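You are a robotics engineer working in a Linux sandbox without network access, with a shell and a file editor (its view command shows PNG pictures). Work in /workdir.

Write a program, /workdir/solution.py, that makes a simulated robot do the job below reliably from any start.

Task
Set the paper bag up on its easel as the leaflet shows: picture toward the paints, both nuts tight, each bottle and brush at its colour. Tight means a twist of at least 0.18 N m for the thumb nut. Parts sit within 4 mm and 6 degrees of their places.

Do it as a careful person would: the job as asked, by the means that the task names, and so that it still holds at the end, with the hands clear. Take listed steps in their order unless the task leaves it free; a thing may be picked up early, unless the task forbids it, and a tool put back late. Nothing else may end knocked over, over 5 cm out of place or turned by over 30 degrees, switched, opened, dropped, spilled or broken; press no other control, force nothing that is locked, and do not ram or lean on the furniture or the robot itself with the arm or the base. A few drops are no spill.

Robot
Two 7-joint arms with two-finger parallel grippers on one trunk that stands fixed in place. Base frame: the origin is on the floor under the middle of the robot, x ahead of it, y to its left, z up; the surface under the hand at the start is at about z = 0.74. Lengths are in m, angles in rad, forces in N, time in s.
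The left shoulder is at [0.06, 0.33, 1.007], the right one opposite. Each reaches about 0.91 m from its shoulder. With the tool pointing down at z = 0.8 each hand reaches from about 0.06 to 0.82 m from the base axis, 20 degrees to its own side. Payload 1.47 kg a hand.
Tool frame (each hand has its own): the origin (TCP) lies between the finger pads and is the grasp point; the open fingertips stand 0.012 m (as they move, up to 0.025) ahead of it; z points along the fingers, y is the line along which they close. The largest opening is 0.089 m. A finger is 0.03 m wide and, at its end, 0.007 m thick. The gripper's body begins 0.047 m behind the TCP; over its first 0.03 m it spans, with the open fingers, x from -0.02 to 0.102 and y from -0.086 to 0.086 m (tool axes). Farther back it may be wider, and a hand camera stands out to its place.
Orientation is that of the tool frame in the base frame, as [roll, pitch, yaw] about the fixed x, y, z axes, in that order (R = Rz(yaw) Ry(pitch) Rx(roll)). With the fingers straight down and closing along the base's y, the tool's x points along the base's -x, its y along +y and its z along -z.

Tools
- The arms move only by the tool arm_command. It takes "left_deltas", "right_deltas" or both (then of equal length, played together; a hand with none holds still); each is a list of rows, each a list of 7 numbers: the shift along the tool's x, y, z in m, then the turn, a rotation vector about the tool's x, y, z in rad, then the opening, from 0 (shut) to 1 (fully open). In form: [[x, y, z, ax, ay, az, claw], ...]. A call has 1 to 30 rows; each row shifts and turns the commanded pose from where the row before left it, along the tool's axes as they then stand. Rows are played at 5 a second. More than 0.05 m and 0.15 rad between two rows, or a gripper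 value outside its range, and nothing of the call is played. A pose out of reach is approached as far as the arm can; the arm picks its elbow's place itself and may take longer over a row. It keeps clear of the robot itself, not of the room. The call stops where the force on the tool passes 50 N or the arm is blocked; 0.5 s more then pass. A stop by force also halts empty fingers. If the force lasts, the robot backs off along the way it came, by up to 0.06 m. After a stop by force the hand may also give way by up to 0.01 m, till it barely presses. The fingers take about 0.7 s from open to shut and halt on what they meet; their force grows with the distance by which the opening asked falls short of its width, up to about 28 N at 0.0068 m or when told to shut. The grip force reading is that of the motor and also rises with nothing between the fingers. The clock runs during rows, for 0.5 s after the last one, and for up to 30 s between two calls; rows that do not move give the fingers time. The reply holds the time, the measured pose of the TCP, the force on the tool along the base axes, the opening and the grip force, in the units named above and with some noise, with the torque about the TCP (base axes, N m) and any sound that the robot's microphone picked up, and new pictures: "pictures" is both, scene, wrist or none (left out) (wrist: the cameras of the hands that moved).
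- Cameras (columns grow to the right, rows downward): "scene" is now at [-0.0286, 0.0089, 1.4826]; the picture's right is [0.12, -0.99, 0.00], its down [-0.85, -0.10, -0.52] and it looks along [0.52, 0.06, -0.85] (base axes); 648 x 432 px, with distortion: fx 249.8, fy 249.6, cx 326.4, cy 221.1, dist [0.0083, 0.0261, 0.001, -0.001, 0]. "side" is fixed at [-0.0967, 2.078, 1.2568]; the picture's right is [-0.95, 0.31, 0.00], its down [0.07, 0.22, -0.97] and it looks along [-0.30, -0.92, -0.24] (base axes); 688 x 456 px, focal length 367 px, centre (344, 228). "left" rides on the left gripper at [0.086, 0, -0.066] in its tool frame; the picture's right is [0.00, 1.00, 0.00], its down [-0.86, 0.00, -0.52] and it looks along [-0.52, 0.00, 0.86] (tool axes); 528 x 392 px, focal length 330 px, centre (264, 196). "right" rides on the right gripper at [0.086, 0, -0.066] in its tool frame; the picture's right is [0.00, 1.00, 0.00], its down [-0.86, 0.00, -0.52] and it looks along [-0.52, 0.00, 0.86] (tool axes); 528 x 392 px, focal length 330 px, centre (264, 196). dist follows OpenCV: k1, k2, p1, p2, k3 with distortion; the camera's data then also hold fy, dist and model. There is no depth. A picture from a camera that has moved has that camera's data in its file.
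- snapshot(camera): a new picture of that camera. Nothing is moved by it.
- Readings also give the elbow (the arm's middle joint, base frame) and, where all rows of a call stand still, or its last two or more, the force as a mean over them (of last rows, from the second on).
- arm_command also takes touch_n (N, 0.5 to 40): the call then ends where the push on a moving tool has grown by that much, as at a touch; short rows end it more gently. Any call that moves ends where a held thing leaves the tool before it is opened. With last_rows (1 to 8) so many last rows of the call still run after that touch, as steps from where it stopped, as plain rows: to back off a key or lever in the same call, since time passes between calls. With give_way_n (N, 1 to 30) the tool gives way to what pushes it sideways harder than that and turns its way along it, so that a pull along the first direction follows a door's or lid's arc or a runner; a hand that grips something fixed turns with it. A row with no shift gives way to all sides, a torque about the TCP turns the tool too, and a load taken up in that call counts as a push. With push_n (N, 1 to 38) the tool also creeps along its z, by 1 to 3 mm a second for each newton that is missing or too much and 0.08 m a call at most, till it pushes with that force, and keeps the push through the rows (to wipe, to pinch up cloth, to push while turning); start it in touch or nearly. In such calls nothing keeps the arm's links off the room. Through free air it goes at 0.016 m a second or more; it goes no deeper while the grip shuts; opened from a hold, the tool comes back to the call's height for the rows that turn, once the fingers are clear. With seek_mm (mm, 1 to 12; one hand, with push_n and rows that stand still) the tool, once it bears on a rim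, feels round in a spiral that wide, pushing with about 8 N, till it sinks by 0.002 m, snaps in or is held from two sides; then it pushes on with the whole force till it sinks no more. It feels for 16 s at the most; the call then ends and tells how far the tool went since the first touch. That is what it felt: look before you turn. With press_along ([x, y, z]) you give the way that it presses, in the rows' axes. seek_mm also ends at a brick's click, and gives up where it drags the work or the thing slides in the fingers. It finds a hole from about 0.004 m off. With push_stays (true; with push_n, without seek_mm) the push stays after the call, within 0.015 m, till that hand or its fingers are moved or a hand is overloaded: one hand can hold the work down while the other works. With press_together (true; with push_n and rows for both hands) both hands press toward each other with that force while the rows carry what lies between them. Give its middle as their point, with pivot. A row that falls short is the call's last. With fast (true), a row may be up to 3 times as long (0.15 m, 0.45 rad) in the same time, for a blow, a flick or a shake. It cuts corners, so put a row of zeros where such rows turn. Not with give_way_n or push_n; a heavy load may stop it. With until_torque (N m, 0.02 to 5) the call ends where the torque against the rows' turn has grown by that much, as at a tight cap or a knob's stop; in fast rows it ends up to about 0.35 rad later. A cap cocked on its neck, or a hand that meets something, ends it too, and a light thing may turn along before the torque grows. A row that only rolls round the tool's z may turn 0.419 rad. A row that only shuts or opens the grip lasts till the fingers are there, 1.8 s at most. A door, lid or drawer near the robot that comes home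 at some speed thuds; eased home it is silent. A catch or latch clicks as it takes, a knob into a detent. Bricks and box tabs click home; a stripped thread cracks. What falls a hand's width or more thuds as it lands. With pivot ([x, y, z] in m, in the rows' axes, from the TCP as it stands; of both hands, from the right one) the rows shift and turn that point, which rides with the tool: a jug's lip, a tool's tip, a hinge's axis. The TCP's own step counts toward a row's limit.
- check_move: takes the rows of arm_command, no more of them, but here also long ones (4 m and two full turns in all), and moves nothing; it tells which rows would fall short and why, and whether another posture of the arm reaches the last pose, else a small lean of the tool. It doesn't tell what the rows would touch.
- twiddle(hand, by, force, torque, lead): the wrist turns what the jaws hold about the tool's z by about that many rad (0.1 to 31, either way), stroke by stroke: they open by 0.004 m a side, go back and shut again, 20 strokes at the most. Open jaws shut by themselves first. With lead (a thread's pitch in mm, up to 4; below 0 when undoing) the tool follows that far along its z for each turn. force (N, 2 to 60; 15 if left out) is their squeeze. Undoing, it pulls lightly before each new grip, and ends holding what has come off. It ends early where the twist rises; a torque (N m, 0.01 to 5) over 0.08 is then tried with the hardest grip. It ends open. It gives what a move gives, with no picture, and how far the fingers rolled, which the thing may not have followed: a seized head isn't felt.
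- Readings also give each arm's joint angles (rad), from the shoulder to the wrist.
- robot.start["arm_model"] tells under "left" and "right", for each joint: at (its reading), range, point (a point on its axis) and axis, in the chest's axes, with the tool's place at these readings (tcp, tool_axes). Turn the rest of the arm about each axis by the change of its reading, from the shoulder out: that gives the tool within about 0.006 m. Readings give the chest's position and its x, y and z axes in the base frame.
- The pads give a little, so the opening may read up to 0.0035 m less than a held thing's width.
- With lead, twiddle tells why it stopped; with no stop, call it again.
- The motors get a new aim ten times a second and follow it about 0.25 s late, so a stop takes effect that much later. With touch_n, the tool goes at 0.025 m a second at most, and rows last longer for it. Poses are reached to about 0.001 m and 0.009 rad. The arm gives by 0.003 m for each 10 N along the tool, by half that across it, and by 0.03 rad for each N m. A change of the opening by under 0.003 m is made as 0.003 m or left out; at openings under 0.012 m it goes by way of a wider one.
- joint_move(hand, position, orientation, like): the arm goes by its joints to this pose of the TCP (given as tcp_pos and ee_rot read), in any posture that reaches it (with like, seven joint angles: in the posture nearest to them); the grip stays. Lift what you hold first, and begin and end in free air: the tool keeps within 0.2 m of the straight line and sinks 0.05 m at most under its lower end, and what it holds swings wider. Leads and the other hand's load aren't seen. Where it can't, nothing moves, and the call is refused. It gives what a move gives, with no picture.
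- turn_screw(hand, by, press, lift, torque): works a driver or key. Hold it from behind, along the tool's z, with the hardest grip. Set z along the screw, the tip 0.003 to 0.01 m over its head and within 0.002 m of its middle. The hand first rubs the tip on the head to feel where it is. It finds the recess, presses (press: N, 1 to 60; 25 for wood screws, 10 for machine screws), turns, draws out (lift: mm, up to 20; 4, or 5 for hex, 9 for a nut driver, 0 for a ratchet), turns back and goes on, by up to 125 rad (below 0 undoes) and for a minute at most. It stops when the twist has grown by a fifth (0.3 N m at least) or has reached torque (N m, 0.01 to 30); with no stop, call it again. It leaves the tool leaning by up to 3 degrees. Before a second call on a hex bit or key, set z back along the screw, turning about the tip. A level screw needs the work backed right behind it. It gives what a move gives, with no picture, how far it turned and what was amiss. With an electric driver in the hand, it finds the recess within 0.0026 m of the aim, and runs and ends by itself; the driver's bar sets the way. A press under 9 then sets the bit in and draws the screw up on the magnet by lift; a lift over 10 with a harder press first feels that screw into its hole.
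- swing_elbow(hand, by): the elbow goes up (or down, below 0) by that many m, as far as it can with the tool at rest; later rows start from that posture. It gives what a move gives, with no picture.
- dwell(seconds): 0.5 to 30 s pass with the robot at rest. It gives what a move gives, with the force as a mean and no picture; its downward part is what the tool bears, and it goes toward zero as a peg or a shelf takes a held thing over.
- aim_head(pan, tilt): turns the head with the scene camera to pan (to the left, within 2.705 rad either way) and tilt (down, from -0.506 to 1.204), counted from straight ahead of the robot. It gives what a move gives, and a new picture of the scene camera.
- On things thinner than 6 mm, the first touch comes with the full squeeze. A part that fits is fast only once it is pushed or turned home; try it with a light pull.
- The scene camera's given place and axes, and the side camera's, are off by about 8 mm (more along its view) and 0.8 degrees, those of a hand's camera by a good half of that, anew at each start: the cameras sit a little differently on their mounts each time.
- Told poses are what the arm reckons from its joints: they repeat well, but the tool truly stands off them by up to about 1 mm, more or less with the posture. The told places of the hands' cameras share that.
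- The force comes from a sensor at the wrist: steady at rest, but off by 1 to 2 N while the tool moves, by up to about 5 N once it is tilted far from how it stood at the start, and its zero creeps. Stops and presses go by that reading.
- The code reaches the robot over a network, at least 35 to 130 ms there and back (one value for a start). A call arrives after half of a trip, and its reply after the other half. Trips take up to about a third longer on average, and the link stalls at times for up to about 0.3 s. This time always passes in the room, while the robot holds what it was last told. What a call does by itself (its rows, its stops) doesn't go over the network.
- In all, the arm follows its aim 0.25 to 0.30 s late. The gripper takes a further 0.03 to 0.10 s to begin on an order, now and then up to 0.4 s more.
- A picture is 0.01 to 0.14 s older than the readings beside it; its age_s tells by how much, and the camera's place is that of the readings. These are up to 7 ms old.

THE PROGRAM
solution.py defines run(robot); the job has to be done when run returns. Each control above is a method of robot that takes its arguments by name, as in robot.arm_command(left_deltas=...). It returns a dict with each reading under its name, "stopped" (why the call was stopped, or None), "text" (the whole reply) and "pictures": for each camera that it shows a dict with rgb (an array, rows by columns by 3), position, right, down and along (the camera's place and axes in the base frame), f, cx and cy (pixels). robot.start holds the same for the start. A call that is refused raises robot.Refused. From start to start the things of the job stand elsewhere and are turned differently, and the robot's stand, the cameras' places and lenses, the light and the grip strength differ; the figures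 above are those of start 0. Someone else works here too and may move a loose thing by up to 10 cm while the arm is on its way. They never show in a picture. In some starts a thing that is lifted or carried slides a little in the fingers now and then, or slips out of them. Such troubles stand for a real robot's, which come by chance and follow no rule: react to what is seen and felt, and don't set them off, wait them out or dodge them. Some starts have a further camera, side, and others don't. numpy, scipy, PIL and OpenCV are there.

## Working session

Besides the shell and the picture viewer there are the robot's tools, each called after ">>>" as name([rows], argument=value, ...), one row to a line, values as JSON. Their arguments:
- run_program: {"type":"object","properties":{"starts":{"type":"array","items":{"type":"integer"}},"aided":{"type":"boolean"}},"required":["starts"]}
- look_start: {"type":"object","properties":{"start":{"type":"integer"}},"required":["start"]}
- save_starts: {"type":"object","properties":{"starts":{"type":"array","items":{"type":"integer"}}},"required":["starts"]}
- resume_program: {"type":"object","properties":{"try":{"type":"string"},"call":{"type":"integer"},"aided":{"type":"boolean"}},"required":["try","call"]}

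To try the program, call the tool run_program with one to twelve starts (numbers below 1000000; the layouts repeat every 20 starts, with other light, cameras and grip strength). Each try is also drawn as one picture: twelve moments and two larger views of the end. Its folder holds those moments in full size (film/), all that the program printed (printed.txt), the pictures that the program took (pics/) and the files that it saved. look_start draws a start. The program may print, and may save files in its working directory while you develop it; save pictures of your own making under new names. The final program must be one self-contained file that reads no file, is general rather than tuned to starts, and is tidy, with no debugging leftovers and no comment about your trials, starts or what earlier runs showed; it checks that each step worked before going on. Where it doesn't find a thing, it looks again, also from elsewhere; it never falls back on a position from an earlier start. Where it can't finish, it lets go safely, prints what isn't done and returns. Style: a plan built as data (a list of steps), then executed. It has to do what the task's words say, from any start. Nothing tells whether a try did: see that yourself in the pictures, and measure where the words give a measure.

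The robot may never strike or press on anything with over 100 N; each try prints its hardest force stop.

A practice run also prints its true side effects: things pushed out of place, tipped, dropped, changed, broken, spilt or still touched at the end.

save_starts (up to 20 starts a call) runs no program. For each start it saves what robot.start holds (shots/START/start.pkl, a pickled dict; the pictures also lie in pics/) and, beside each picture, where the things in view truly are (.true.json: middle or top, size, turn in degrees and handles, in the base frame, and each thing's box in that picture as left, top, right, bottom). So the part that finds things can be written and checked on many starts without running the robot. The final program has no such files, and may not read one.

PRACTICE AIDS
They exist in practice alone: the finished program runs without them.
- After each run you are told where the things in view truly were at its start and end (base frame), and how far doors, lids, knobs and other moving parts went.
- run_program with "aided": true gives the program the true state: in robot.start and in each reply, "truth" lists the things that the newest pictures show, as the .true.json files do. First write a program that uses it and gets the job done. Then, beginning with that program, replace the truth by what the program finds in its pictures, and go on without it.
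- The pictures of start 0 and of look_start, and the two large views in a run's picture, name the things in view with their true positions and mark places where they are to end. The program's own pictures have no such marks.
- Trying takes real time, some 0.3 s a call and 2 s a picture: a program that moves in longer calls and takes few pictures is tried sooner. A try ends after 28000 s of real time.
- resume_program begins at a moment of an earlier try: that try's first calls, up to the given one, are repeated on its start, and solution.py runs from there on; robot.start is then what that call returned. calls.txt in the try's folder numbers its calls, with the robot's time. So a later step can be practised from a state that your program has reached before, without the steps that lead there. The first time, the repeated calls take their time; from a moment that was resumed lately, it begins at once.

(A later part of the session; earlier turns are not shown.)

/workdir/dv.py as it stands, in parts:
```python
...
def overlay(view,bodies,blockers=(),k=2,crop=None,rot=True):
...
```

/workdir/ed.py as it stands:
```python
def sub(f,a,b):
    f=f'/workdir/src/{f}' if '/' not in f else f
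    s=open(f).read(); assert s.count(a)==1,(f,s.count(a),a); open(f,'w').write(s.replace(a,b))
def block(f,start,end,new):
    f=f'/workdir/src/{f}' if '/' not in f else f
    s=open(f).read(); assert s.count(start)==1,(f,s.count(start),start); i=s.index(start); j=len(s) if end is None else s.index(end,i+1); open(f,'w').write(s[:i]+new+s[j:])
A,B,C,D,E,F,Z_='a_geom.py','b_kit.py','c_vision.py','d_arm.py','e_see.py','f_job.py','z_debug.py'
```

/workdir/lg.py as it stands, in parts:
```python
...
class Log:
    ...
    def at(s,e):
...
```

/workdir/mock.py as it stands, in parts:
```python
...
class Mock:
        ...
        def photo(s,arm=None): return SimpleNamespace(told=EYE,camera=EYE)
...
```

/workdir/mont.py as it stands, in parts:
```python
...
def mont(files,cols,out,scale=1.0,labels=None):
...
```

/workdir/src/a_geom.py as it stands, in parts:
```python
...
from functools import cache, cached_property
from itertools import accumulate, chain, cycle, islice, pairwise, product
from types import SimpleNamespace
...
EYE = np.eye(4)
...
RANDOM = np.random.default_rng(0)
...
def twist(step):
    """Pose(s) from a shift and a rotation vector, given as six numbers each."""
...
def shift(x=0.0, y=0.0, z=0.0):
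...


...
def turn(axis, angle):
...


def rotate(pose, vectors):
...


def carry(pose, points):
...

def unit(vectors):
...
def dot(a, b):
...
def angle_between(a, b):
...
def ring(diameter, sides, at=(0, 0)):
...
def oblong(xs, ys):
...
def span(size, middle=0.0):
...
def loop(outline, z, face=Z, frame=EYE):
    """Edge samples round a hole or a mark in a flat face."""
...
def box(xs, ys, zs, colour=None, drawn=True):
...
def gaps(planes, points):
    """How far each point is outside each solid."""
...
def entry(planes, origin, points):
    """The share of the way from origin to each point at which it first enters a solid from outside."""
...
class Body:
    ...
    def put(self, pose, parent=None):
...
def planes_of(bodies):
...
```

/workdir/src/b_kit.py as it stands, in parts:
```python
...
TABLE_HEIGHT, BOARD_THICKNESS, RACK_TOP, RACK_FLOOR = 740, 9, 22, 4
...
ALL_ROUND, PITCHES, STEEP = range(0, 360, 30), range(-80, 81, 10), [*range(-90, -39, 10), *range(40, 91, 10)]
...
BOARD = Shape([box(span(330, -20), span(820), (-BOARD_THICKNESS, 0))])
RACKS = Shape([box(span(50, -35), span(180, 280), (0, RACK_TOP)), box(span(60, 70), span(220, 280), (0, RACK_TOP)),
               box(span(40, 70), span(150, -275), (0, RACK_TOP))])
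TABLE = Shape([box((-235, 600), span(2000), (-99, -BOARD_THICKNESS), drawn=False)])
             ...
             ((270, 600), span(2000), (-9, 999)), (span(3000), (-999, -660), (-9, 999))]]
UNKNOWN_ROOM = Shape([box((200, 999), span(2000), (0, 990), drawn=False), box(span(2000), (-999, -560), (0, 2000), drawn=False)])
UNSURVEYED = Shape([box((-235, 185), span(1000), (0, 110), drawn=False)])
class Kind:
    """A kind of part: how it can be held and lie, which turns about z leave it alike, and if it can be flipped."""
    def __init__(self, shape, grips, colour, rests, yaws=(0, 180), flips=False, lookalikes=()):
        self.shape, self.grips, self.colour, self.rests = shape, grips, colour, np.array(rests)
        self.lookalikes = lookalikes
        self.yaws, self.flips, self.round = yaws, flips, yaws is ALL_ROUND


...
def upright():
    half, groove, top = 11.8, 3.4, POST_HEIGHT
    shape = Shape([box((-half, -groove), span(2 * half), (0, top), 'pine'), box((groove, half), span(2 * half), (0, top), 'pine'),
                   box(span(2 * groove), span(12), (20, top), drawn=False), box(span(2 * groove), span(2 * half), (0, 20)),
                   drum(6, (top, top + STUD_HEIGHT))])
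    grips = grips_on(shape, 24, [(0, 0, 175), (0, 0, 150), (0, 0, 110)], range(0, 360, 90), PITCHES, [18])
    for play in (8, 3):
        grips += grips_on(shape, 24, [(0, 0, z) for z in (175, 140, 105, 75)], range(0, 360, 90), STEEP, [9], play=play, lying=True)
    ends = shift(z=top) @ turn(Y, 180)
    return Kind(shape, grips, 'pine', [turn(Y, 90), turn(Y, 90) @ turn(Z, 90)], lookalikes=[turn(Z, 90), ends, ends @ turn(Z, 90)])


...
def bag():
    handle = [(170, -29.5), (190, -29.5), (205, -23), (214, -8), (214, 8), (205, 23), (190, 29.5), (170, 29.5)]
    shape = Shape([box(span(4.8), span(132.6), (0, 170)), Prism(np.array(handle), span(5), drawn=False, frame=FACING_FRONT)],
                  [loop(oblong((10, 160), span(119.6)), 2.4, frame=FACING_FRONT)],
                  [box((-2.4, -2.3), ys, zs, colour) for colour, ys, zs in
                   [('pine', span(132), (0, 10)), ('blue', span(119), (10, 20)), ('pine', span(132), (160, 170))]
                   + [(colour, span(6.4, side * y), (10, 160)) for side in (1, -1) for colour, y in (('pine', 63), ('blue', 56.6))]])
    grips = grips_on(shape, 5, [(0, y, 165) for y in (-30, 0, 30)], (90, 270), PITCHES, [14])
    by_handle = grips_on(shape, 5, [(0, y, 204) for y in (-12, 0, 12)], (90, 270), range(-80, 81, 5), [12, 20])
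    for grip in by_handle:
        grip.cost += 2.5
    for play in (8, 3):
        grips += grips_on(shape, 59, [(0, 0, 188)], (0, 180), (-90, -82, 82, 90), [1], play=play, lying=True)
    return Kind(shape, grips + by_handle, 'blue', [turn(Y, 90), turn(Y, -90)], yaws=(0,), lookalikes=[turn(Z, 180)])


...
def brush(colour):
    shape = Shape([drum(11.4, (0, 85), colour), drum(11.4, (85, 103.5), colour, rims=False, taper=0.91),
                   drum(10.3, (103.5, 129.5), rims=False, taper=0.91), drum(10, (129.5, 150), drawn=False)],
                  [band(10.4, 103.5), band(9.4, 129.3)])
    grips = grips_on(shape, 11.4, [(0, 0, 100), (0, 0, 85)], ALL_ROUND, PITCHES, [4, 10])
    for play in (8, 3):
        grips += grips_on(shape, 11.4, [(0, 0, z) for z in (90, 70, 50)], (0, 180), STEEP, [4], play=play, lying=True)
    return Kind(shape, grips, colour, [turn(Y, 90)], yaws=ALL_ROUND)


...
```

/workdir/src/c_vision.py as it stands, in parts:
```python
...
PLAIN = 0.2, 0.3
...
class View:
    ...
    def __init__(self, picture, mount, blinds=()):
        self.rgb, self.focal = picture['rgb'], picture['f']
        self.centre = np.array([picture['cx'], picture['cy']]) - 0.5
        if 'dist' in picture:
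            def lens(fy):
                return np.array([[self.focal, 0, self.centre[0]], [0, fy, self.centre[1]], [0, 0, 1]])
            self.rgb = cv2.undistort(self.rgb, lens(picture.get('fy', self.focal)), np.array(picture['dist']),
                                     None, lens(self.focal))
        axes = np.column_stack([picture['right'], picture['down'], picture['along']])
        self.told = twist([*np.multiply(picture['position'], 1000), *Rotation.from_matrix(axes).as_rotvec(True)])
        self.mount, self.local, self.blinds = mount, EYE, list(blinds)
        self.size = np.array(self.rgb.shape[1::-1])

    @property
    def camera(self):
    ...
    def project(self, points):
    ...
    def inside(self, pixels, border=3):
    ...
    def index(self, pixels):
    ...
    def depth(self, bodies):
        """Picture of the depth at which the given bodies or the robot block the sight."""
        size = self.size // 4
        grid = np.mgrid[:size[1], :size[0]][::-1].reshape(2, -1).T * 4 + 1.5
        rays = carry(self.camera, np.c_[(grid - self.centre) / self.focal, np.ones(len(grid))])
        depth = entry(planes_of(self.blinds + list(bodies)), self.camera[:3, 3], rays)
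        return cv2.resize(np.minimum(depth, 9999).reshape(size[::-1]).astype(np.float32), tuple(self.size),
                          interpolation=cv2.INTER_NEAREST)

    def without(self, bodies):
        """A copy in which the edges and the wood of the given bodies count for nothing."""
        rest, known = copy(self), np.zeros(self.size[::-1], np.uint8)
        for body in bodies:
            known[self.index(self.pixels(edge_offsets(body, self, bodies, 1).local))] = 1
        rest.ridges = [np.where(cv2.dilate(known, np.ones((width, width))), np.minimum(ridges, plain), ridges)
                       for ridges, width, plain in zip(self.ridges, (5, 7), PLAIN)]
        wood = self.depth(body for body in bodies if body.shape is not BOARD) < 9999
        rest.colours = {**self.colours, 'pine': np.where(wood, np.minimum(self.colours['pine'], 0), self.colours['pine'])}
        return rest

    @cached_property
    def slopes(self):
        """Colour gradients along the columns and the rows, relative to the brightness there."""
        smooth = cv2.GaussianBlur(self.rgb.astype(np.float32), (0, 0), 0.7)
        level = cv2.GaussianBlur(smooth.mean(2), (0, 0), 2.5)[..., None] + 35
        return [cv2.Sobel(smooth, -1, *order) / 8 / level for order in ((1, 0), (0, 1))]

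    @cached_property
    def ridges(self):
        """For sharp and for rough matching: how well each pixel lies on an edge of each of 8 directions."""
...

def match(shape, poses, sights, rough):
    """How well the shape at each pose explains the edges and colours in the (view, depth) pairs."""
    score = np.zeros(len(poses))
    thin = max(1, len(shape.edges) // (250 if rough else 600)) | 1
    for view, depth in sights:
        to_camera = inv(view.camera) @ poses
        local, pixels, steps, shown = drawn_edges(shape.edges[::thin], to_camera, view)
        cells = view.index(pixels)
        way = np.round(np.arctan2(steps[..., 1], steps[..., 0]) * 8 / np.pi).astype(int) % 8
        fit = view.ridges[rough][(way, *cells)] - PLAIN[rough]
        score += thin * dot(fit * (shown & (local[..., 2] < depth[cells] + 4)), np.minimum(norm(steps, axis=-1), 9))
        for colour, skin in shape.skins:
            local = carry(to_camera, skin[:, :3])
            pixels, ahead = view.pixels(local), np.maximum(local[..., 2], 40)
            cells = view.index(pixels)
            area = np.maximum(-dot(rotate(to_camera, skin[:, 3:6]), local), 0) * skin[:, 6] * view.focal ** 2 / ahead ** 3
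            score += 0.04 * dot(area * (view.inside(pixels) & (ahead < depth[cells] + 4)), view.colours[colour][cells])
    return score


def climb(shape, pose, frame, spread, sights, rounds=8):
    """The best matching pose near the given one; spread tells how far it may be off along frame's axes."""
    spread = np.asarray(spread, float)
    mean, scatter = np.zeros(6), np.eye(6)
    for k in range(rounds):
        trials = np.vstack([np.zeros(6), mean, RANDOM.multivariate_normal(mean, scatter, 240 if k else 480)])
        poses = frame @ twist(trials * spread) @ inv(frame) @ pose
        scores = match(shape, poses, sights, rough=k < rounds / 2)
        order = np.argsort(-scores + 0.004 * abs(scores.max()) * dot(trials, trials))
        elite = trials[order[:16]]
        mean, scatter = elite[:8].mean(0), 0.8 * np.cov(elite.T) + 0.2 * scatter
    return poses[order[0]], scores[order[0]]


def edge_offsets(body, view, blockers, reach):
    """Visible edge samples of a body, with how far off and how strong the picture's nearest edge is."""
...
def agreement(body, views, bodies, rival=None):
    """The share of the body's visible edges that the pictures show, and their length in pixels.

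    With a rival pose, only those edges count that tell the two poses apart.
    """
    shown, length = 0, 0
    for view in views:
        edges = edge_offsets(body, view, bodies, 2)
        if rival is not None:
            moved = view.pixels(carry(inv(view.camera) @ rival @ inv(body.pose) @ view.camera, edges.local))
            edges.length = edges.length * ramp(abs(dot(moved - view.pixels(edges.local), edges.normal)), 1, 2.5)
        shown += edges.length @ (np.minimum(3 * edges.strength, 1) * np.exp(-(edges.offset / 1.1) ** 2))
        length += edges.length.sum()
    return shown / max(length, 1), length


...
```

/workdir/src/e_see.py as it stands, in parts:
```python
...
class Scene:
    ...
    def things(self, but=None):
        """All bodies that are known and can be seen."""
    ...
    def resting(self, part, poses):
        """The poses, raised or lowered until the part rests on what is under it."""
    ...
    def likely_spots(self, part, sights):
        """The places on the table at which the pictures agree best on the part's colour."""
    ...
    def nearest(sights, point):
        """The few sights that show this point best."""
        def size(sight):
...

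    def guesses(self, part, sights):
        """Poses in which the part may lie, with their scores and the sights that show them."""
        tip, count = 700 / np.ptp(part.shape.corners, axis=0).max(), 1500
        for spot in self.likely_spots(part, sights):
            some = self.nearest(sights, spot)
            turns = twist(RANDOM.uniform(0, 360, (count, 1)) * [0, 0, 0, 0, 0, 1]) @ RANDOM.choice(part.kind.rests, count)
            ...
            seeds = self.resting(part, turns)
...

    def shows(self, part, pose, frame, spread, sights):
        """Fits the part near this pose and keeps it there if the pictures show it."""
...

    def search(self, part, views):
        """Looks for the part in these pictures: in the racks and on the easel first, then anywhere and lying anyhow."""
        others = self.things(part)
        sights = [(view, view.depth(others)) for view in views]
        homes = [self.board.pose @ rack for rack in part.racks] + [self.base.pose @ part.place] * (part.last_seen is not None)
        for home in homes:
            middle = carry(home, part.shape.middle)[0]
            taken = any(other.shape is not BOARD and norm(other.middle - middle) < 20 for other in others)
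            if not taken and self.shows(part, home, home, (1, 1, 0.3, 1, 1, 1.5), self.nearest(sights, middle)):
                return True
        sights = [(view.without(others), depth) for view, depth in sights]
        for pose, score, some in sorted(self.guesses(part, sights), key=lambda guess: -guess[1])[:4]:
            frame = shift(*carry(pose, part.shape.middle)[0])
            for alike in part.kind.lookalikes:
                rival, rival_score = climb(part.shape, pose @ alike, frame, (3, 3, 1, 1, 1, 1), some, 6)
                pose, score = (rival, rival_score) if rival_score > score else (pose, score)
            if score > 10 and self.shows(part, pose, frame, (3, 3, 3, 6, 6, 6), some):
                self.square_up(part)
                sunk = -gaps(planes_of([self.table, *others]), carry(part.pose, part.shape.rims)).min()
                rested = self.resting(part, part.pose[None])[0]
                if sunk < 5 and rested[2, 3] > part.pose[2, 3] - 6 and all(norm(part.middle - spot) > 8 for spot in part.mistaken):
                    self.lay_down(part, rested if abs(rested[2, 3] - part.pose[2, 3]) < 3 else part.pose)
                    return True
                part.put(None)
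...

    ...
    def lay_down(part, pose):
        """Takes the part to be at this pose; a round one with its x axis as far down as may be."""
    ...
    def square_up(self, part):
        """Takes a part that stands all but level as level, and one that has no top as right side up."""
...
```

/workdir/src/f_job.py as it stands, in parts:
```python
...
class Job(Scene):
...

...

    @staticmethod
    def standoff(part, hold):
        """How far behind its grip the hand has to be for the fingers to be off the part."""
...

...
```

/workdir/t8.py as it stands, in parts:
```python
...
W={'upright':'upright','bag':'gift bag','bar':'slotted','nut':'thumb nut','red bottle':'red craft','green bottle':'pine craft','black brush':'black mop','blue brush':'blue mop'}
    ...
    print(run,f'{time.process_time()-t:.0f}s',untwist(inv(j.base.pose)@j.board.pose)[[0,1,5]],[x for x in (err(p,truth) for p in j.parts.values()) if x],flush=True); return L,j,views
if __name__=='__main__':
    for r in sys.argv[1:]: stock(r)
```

View /workdir/v/a.png

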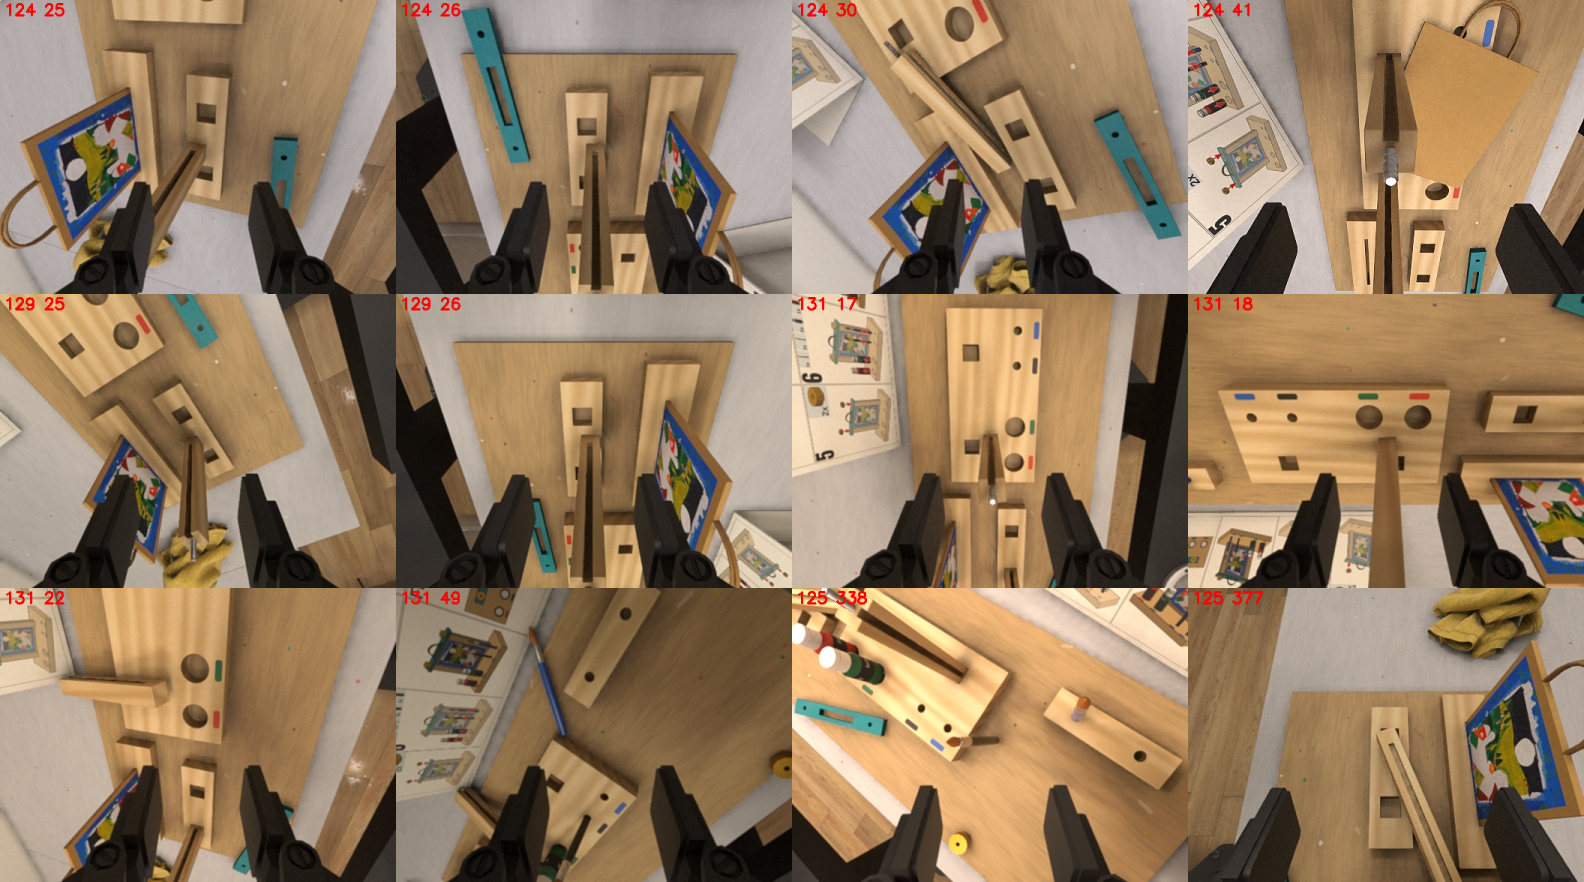

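```bash
cd /workdir && cat > /tmp/e4.py <<'EOF'
from ed import *
sub(A,"from itertools import accumulate, chain, cycle, islice, pairwise, product","from itertools import accumulate, chain, combinations, cycle, islice, pairwise, product")
sub(B,"""               box(span(40, 70), span(150, -275), (0, RACK_TOP))])""","""               box(span(40, 70), span(150, -275), (0, RACK_TOP))],
              [loop(hole, RACK_TOP) for hole in [oblong(span(25, -35), span(25, y)) for y in (235, 325)]
               + [oblong(span(7, 70), span(135, 280)), ring(13, 12, (70, -235)), ring(13, 12, (70, -315))]])""")
sub(B,"[turn(Y, 90), turn(Y, 90) @ turn(Z, 90)], lookalikes","[EYE, turn(Y, 90), turn(Y, 90) @ turn(Z, 90)], lookalikes")
sub(B,"[turn(Y, 90), turn(Y, -90)], yaws=(0,)","[EYE, turn(Y, 90), turn(Y, -90)], yaws=(0,)")
sub(B,"return Kind(shape, grips, colour, [turn(Y, 90)], yaws=ALL_ROUND)","return Kind(shape, grips, colour, [EYE, turn(Y, 90)], yaws=ALL_ROUND, lookalikes=[shift(z=150) @ turn(Y, 180)])")
sub(B,"        self.lookalikes = lookalikes\n","        self.lookalikes, self.size = lookalikes, np.ptp(shape.corners, axis=0)\n")
sub(C,"        self.size = np.array(self.rgb.shape[1::-1])\n","        self.size, self.explained = np.array(self.rgb.shape[1::-1]), np.zeros(self.rgb.shape[:2], bool)\n")
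block(C,"        rest.ridges = [np.where(","        wood = self.depth(","""        rest.explained = cv2.dilate(known, np.ones((5, 5))) > 0
        rest.ridges = [np.where(rest.explained, np.minimum(ridges, plain), ridges) for ridges, plain in zip(self.ridges, PLAIN)]
""")
sub(C,'''    @cached_property
    def slopes(self):''','''    def rays(self, pixels):
        return rotate(self.camera, np.concatenate([(pixels - self.centre) / self.focal, np.ones_like(pixels[..., :1])], -1))

    def segments(self):
        """The ends of the straight edges in the picture that are not explained."""
        detector = cv2.createLineSegmentDetector(quant=1.2)
        found = [detector.detect(np.ascontiguousarray(self.rgb[..., channel]))[0] for channel in (0, 2)]
        ends = np.vstack([np.zeros((0, 1, 4))] + [each for each in found if each is not None]).reshape(-1, 2, 2)
        along = self.index(np.linspace(ends[:, 0], ends[:, 1], 9))
        fresh = (~self.explained & (self.depth([]) == 9999))[along].mean(0) * norm(ends[:, 0] - ends[:, 1], axis=1)
        return ends[np.argsort(-fresh)[:min(90, (fresh > 22).sum())]]

    @cached_property
    def slopes(self):''')
sub(C,"""        rays = carry(self.camera, np.c_[(grid - self.centre) / self.focal, np.ones(len(grid))])
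        depth = entry(planes_of(self.blinds + list(bodies)), self.camera[:3, 3], rays)
""","""        eye = self.camera[:3, 3]
        depth = entry(planes_of(self.blinds + list(bodies)), eye, eye + self.rays(grid))
""")
sub(C,"""        edges = edge_offsets(body, view, bodies, 2)
        if rival""","""        edges = edge_offsets(body, view, bodies, 2)
        edges.length = edges.length * ~view.explained[view.index(view.pixels(edges.local))]
        if rival""")
sub(C,"def climb(shape,",'''def lines_in_space(sights):
    """The ends of the straight edges that two pictures may have in common, and how well all pictures show them."""
    ends = [np.zeros((0, 2, 3))]
    for (one, ours), (other, theirs) in combinations([(view, view.segments()) for view, _ in sights], 2):
        eye, rays = one.camera[:3, 3], one.rays(ours)
        normals = unit(np.cross(*np.swapaxes(other.rays(theirs), 0, 1)))
        with np.errstate(all='ignore'):
            depths = (normals @ (other.camera[:3, 3] - eye))[:, None, None] / np.einsum('mi,nki->mnk', normals, rays)
        points = eye + np.nan_to_num(depths).clip(0, 9999)[..., None] * rays
        middles = other.project(points.mean(2))
        shared = dot(middles - theirs[:, None, 0], middles - theirs[:, None, 1]) < 0
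        ends.append(points[shared & ((depths > 100) & (depths < 800)).all(-1)])
    ends = np.concatenate(ends)
    support = np.zeros(len(ends))
    for view, depth in sights:
        local = carry(inv(view.camera), np.linspace(ends[:, 0], ends[:, 1], 12))
        pixels = view.pixels(local)
        cells, steps = view.index(pixels), pixels[-1] - pixels[0]
        shown = view.inside(pixels) & (local[..., 2] < depth[cells] + 4)
        support += ((view.ridges[1][(bearing(steps), *cells)] - PLAIN[1]) * shown).mean(0) * norm(steps, axis=1).clip(0, 90)
    return ends, support


def climb(shape,''')
sub(C,"""        way = np.round(np.arctan2(steps[..., 1], steps[..., 0]) * 8 / np.pi).astype(int) % 8
        fit = view.ridges[rough][(way, *cells)]""","""        fit = view.ridges[rough][(bearing(steps), *cells)]""")
sub(C,"def match(shape,",'''def bearing(steps):
    return np.round(np.arctan2(steps[..., 1], steps[..., 0]) * 8 / np.pi).astype(int) % 8


def match(shape,''')
sub(B,"UNKNOWN_ROOM =","WORK_AREA = np.array([(-240, -640, -15), (270, 520, 260)])\nUNKNOWN_ROOM =")
block(E,"    def guesses(self, part, sights):","    def shows(self",'''    def seeds(self, part, sights):
        """Yields batches of poses to try: resting where the part's colour shows, and along straight edges."""
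        def turned(count):
            return twist(RANDOM.uniform(0, 360, (count, 1)) * [0, 0, 0, 0, 0, 1]) @ RANDOM.choice(part.kind.rests, count)

        def placed(turns, points, spot):
            turns[:, :3, 3] = spot - rotate(turns, points[:, None])[:, 0]
            return turns

        for spot in self.likely_spots(part, sights) if part.kind is not upright() else []:
            yield self.resting(part, placed(turned(1200), RANDOM.choice(part.shape.rims, (1200, 2)).mean(1), spot))
        if part.kind.size.max() > 120:
            ends, support = lines_in_space(sights)
            on_table = carry(inv(self.board.pose), ends)
            support *= ((on_table > WORK_AREA[0]) & (on_table < WORK_AREA[1])).all((1, 2))
            for _ in range(12):
                if support.max(initial=0) > 0:
                    a, b = ends[support.argmax()]
                    way, turns, edges = unit(b - a), turned(8000), RANDOM.choice(part.shape.edges, 8000)
                    along = unit(rotate(turns, edges[:, None, 3:6])[:, 0])
                    along *= np.sign(along @ way + 1e-9)[:, None]
                    near = np.argsort(-along @ way + RANDOM.uniform(0, 0.2, 8000))[:1000]
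                    swing = unit(np.cross(along, way)) * angle_between(along, way)[:, None]
                    yield placed((twist(np.c_[0 * swing, swing]) @ turns)[near], edges[near, :3], (a + b) / 2)
                    support *= (norm(np.cross(ends - a, way), axis=-1) > 10).any(1)

    def guesses(self, part, sights):
        """The poses in which the part best fits the pictures, the best first."""
        def polished(pose, rounds):
            frame, tip = pose @ shift(*part.shape.middle), 500 / part.kind.size.max()
            return climb(part.shape, pose, frame, np.r_[3 + part.kind.size / 15, 700 / np.maximum(
                np.roll(part.kind.size, 1), np.roll(part.kind.size, 2)).clip(50, None)], sights, rounds)

        starts = [batch[match(part.shape, batch, sights, rough=True).argmax()] for batch in self.seeds(part, sights)]
        starts = sorted(starts, key=lambda pose: -match(part.shape, pose[None], sights, rough=True)[0])[:6]
        found = sorted((polished(pose, 10) for pose in starts), key=lambda guess: -guess[1])
        for pose, score in found[:3]:
            slides = twist(np.linspace(-0.5, 0.5, 41)[:, None] * np.r_[part.kind.size * (part.kind.size == part.kind.size.max()), 0, 0, 0])
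            rivals = [pose @ alike @ slides for alike in (EYE, *part.kind.lookalikes)]
            rivals = [polished(batch[match(part.shape, batch, sights, rough=True).argmax()], 8) for batch in rivals]
            yield max([(pose, score), *rivals], key=lambda guess: guess[1])

''')
block(E,"    def search(self, part, views):","    @staticmethod\n    def lay_down",'''    def search(self, part, views):
        """Looks for the part in these pictures: in the racks and on the easel first, then anywhere and lying anyhow."""
        others = self.things(part)
        sights = [(view.without(others), view.depth(others)) for view in views]
        homes = [self.board.pose @ rack for rack in part.racks] + [self.base.pose @ part.place] * (part.last_seen is not None)
        for home in homes:
            middle = carry(home, part.shape.middle)[0]
            taken = any(other.shape is not BOARD and norm(other.middle - middle) < 20 for other in others)
            if not taken and self.shows(part, home, home, (1, 1, 0.3, 1, 1, 1.5), self.nearest(sights, middle)):
                return True
        for pose, score in self.guesses(part, sights):
            frame = shift(*carry(pose, part.shape.middle)[0])
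            if score > 10 and self.shows(part, pose, frame, (3, 3, 3, 6, 6, 6), self.nearest(sights, frame[:3, 3])):
                self.square_up(part)
                sunk = -gaps(planes_of([self.table, *others]), carry(part.pose, part.shape.rims)).min()
                rested = self.resting(part, part.pose[None])[0]
                if sunk < 5 and rested[2, 3] > part.pose[2, 3] - 6 and all(norm(part.middle - spot) > 8 for spot in part.mistaken):
                    self.lay_down(part, rested if abs(rested[2, 3] - part.pose[2, 3]) < 3 else part.pose)
                    return True
                part.put(None)
        return False

''')
EOF
PYTHONPATH=. python /tmp/e4.py
cat > t27.py <<'EOF'
"""offline search after drops: run:first-photo[,photos...]:part"""
from lg import *
from t8 import W
def truth_for(L,views,p):
    key=[w for k,w in W.items() if p.name.endswith(k)][0]; c={tuple(t['centre']):t for v in views for t in v.truth or [] if key in t['name']}
    known=[q.middle for q in L.job.parts.values() if q is not p and q.local is not None and q.shape is p.shape]
    c=[t for t in c.values() if all(norm(np.array(t['centre'])*1000-m)>8 for m in known)]
    return c[-1] if c else None
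def one(L,e,verbose=False):
    p,views=L.at(e); j=L.job; p.mistaken=[]; t0=time.process_time(); t=truth_for(L,views,p)
    def er(pose): return f"{(carry(pose,p.shape.middle)[0]-np.array(t['centre'])*1000).round(1)} tilt {angle_between(pose[:3,2],Z):.0f}/{t['tilt']}" if t else 'no truth'
    if verbose:
        sh=j.shows
        def shows(part,pose,frame,spread,sights):
            r=sh(part,pose,frame,spread,sights); q=part.local; part.put(pose if q is None else q)
            print('     try',er(part.pose),'score %.0f'%match(p.shape,part.pose[None],sights,False)[0],'share %.2f %d'%agreement(part,[v for v,_ in sights],j.things()),len(sights),r); part.put(q); return r
        j.shows=shows
    ok=j.search(p,views); j.__dict__.pop('shows',None)
    print(L.name,[v.n for v in views],p.name,er(p.pose) if ok else 'NOT FOUND'+(' (visible)' if t else ''),f'{time.process_time()-t0:.0f}s',flush=True)
    return p,views,ok
if __name__=='__main__':
    ims=[]
    for a in sys.argv[2:]:
        run,ns=a.split(':'); L=Log(run); L.name=run; seen=set()
        for e in L.vis:
            if e[2]=='search' and e[1]>52:
                last=e[3][1][1][-1][1]
                if last not in seen and (ns=='*' or str(last) in ns.split(',')):
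                    seen.add(last); p,views,ok=one(L,e,int(sys.argv[1])); ims.append(cv2.resize(overlay(views[-1],L.job.things(),rot=False),None,fx=.5,fy=.5,interpolation=cv2.INTER_AREA))
    mont(ims,3,'v/s%s.png'%sys.argv[2][-1],labels=['']*len(ims))
EOF
(python t27.py 1 016_start124:26,29,31,42,44 016_start129:26,28 > /tmp/a.txt 2>&1 & python t27.py 1 016_start131:18,20,23,50,60,62 016_start125:339,341,378 > /tmp/b.txt 2>&1; wait); cat /tmp/a.txt /tmp/b.txt
```

```text
     try [-10.1  35.3 -18. ] tilt 0/0 score -176 share 0.26 1276 2 False
     try [-10.1 -54.7 -18. ] tilt 0/0 score -74 share 0.28 878 2 False
     try [  59.8 -216.4  -12. ] tilt 0/0 score 0 share 0.00 0 0 False
     try [0.6 2.2 0.7] tilt 1/0 score 699 share 0.77 1402 2 True
016_start124 [25, 26] left upright [0.6 2.2 0. ] tilt 0/0 5s
     try [-60.1 146.3  77. ] tilt 0/78 score -274 share 0.13 845 1 False
     try [-60.1  56.3  77. ] tilt 0/78 score -86 share 0.19 647 1 False
     try [   9.8 -105.4   83. ] tilt 0/78 score 0 share 0.00 0 0 False
     try [-4.9 20.3 -2.7] tilt 102/78 score 0 share 0.00 0 0 False
     try [-3.6 20.3  1.9] tilt 105/78 score 0 share 0.00 0 0 False
     try [-4.8 19.8 -6.9] tilt 97/78 score 0 share 0.00 0 0 False
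016_start124 [28, 29] left upright NOT FOUND (visible) 7s
     try [-60.1 146.3  77. ] tilt 0/78 score -92 share 0.11 506 1 False
     try [-60.1  56.3  77. ] tilt 0/78 score -327 share 0.17 1292 2 False
     try [   9.8 -105.4   83. ] tilt 0/78 score -237 share 0.20 679 1 False
     try [ 0.3  0.3 -0.2] tilt 78/78 score 1038 share 0.84 1703 2 True
016_start124 [30, 31] left upright [ 0.3  0.3 -0.1] tilt 78/78 5s
     try [108.9 313.3  79. ] tilt 0/90 score 0 share 0.00 0 0 False
     try [ 72.7  33.2 104.9] tilt 0/90 score -104 share 0.21 319 1 False
     try [310.2 109.4  21.5] tilt 30/90 score 72 share 0.63 1086 2 True
     try [294.9 173.8  25.2] tilt 30/90 score 276 share 0.72 921 1 True
     try [334.2  56.8  25.5] tilt 31/90 score 0 share 0.00 0 0 False
016_start124 [41, 42] bag NOT FOUND (visible) 6s
     try [108.9 313.3  79. ] tilt 0/90 score 0 share 0.00 0 0 False
     try [ 72.7  33.2 104.9] tilt 0/90 score -152 share 0.23 337 2 False
     try [-0.7 -0.3  0.2] tilt 90/90 score 295 share 0.82 1170 2 True
016_start124 [43, 44] bag [-0.7 -0.3  0.6] tilt 90/90 5s
     try [-10.4  37.4 -18. ] tilt 0/0 score -173 share 0.20 1320 2 False
     try [-10.3 -52.6 -18. ] tilt 0/0 score 49 share 0.26 932 2 False
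     try [  61.2 -213.9  -12. ] tilt 0/0 score -177 share 0.01 441 1 False
     try [-0.4  0.6  0.3] tilt 0/0 score 765 share 0.85 1484 2 True
016_start129 [25, 26] left upright [-0.4  0.6  0. ] tilt 0/0 6s
     try [-10.4  37.4 -18. ] tilt 0/0 score -392 share 0.21 2896 4 False
     try [-10.3 -52.6 -18. ] tilt 0/0 score -252 share 0.24 2546 4 False
     try [  61.2 -213.9  -12. ] tilt 0/0 score -231 share 0.09 894 2 False
     try [-0.5  0.9  0.2] tilt 0/0 score 1413 share 0.79 3342 4 True
016_start129 [25, 26, 27, 28] left upright [-0.5  0.9  0. ] tilt 0/0 11s
     try [-38.8 172.9 -26. ] tilt 0/0 score -109 share 0.19 655 2 False
     try [  31.  -134.4  -20. ] tilt 0/0 score -206 share 0.15 975 2 False
     try [0.1 0.3 1.9] tilt 0/0 score 534 share 0.86 1055 2 True
016_start131 [17, 18] right upright [ 0.1  0.3 -0. ] tilt 0/0 5s
     try [-38.8 172.9 -26. ] tilt 0/0 score 0 share 0.00 0 0 False
     try [  28.9 -136.1  -20. ] tilt 0/0 score -84 share 0.17 480 1 False
     try [  60.7  -34.7 -122.3] tilt 91/0 score 0 share 0.00 0 0 False
     try [-1.4 -0.5  0.9] tilt 0/0 score 457 share 0.79 846 2 True
016_start131 [19, 20] right upright [-1.4 -0.5 -0. ] tilt 0/0 6s
     try [-126.8  160.9   74. ] tilt 0/107 score -197 share 0.18 875 2 False
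     try [ -56.4 -147.7   80. ] tilt 0/107 score 0 share 0.00 0 0 False
     try [-0.   0.8 -0.1] tilt 107/107 score 594 share 0.80 1272 2 True
     try [ 0.   0.8 -0.1] tilt 107/107 score 594 share 0.81 1272 2 True
     try [-0.4  2.1  0.9] tilt 106/107 score 516 share 0.64 1266 2 True
016_start131 [22, 23] right upright NOT FOUND (visible) 7s
     try [-49.6 -44.5  73. ] tilt 0/90 score -76 share 0.27 267 2 False
     try [ -49.9 -124.5   73. ] tilt 0/90 score -97 share 0.16 314 2 False
     try [-154.1   85.5   79. ] tilt 0/90 score -70 share 0.14 155 2 False
     try [-2.3  0.9  0.4] tilt 91/90 score 219 share 0.86 489 2 True
016_start131 [49, 50] blue brush [-2.3  0.9 -0.6] tilt 91/90 8s
     try [-126.8  160.9   74. ] tilt 0/107 score 0 share 0.00 0 0 False
     try [ -56.5 -147.7   79.9] tilt 0/107 score -83 share 0.12 400 1 False
     try [-0.2  1.  -0.2] tilt 107/107 score 766 share 0.85 1766 2 True
     try [-0.2  1.  -0.2] tilt 107/107 score 766 share 0.85 1766 2 True
     try [-0.2  1.  -0.2] tilt 107/107 score 766 share 0.85 1766 2 True
016_start131 [59, 60] right upright [-0.2  1.  -0.2] tilt 107/107 8s
     try [-126.8  160.9   74. ] tilt 0/107 score 0 share 0.00 0 0 False
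     try [ -56.5 -147.7   79.9] tilt 0/107 score 0 share 0.00 0 0 False
     try [-0.7  0.8 -0.5] tilt 107/107 score 806 share 0.75 1751 2 True
     try [-0.7  0.8 -0.5] tilt 107/107 score 807 share 0.75 1751 2 True
016_start131 [61, 62] right upright [-0.7  0.8 -0.5] tilt 107/107 7s
     try [  85.2 -150.7    4. ] tilt 0/0 score -43 share 0.22 144 1 False
     try [-19.7 109.6  10. ] tilt 0/0 score -124 share 0.05 373 2 False
     try [   7.1 -108.7   23.2] tilt 179/0 score 0 share 0.00 0 0 False
     try [224.7 -14.  -36.4] tilt 98/0 score 0 share 0.00 0 0 False
     try [209.   17.8 -78.5] tilt 86/0 score 12 share 0.50 196 1 False
016_start125 [338, 339] black brush NOT FOUND (visible) 8s
     try [  85.2 -150.7    4. ] tilt 0/0 score -112 share 0.14 350 2 False
     try [-19.7 109.6  10. ] tilt 0/0 score -124 share 0.05 373 2 False
     try [0.2 1.3 0.7] tilt 1/0 score 227 share 0.70 716 4 True
016_start125 [338, 339, 340, 341] black brush [ 0.2  1.3 -0. ] tilt 0/0 12s
     try [-32.3  99.2  76. ] tilt 0/91 score -455 share 0.20 1547 2 False
     try [-32.2   9.2  76. ] tilt 0/91 score -101 share 0.20 902 2 False
     try [  39.7 -153.1   82.1] tilt 0/91 score 0 share 0.00 0 0 False
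     try [0.6 1.8 2.6] tilt 91/91 score 940 share 0.84 1629 2 True
016_start125 [377, 378] left upright [0.6 1.8 1.1] tilt 91/91 6s
```

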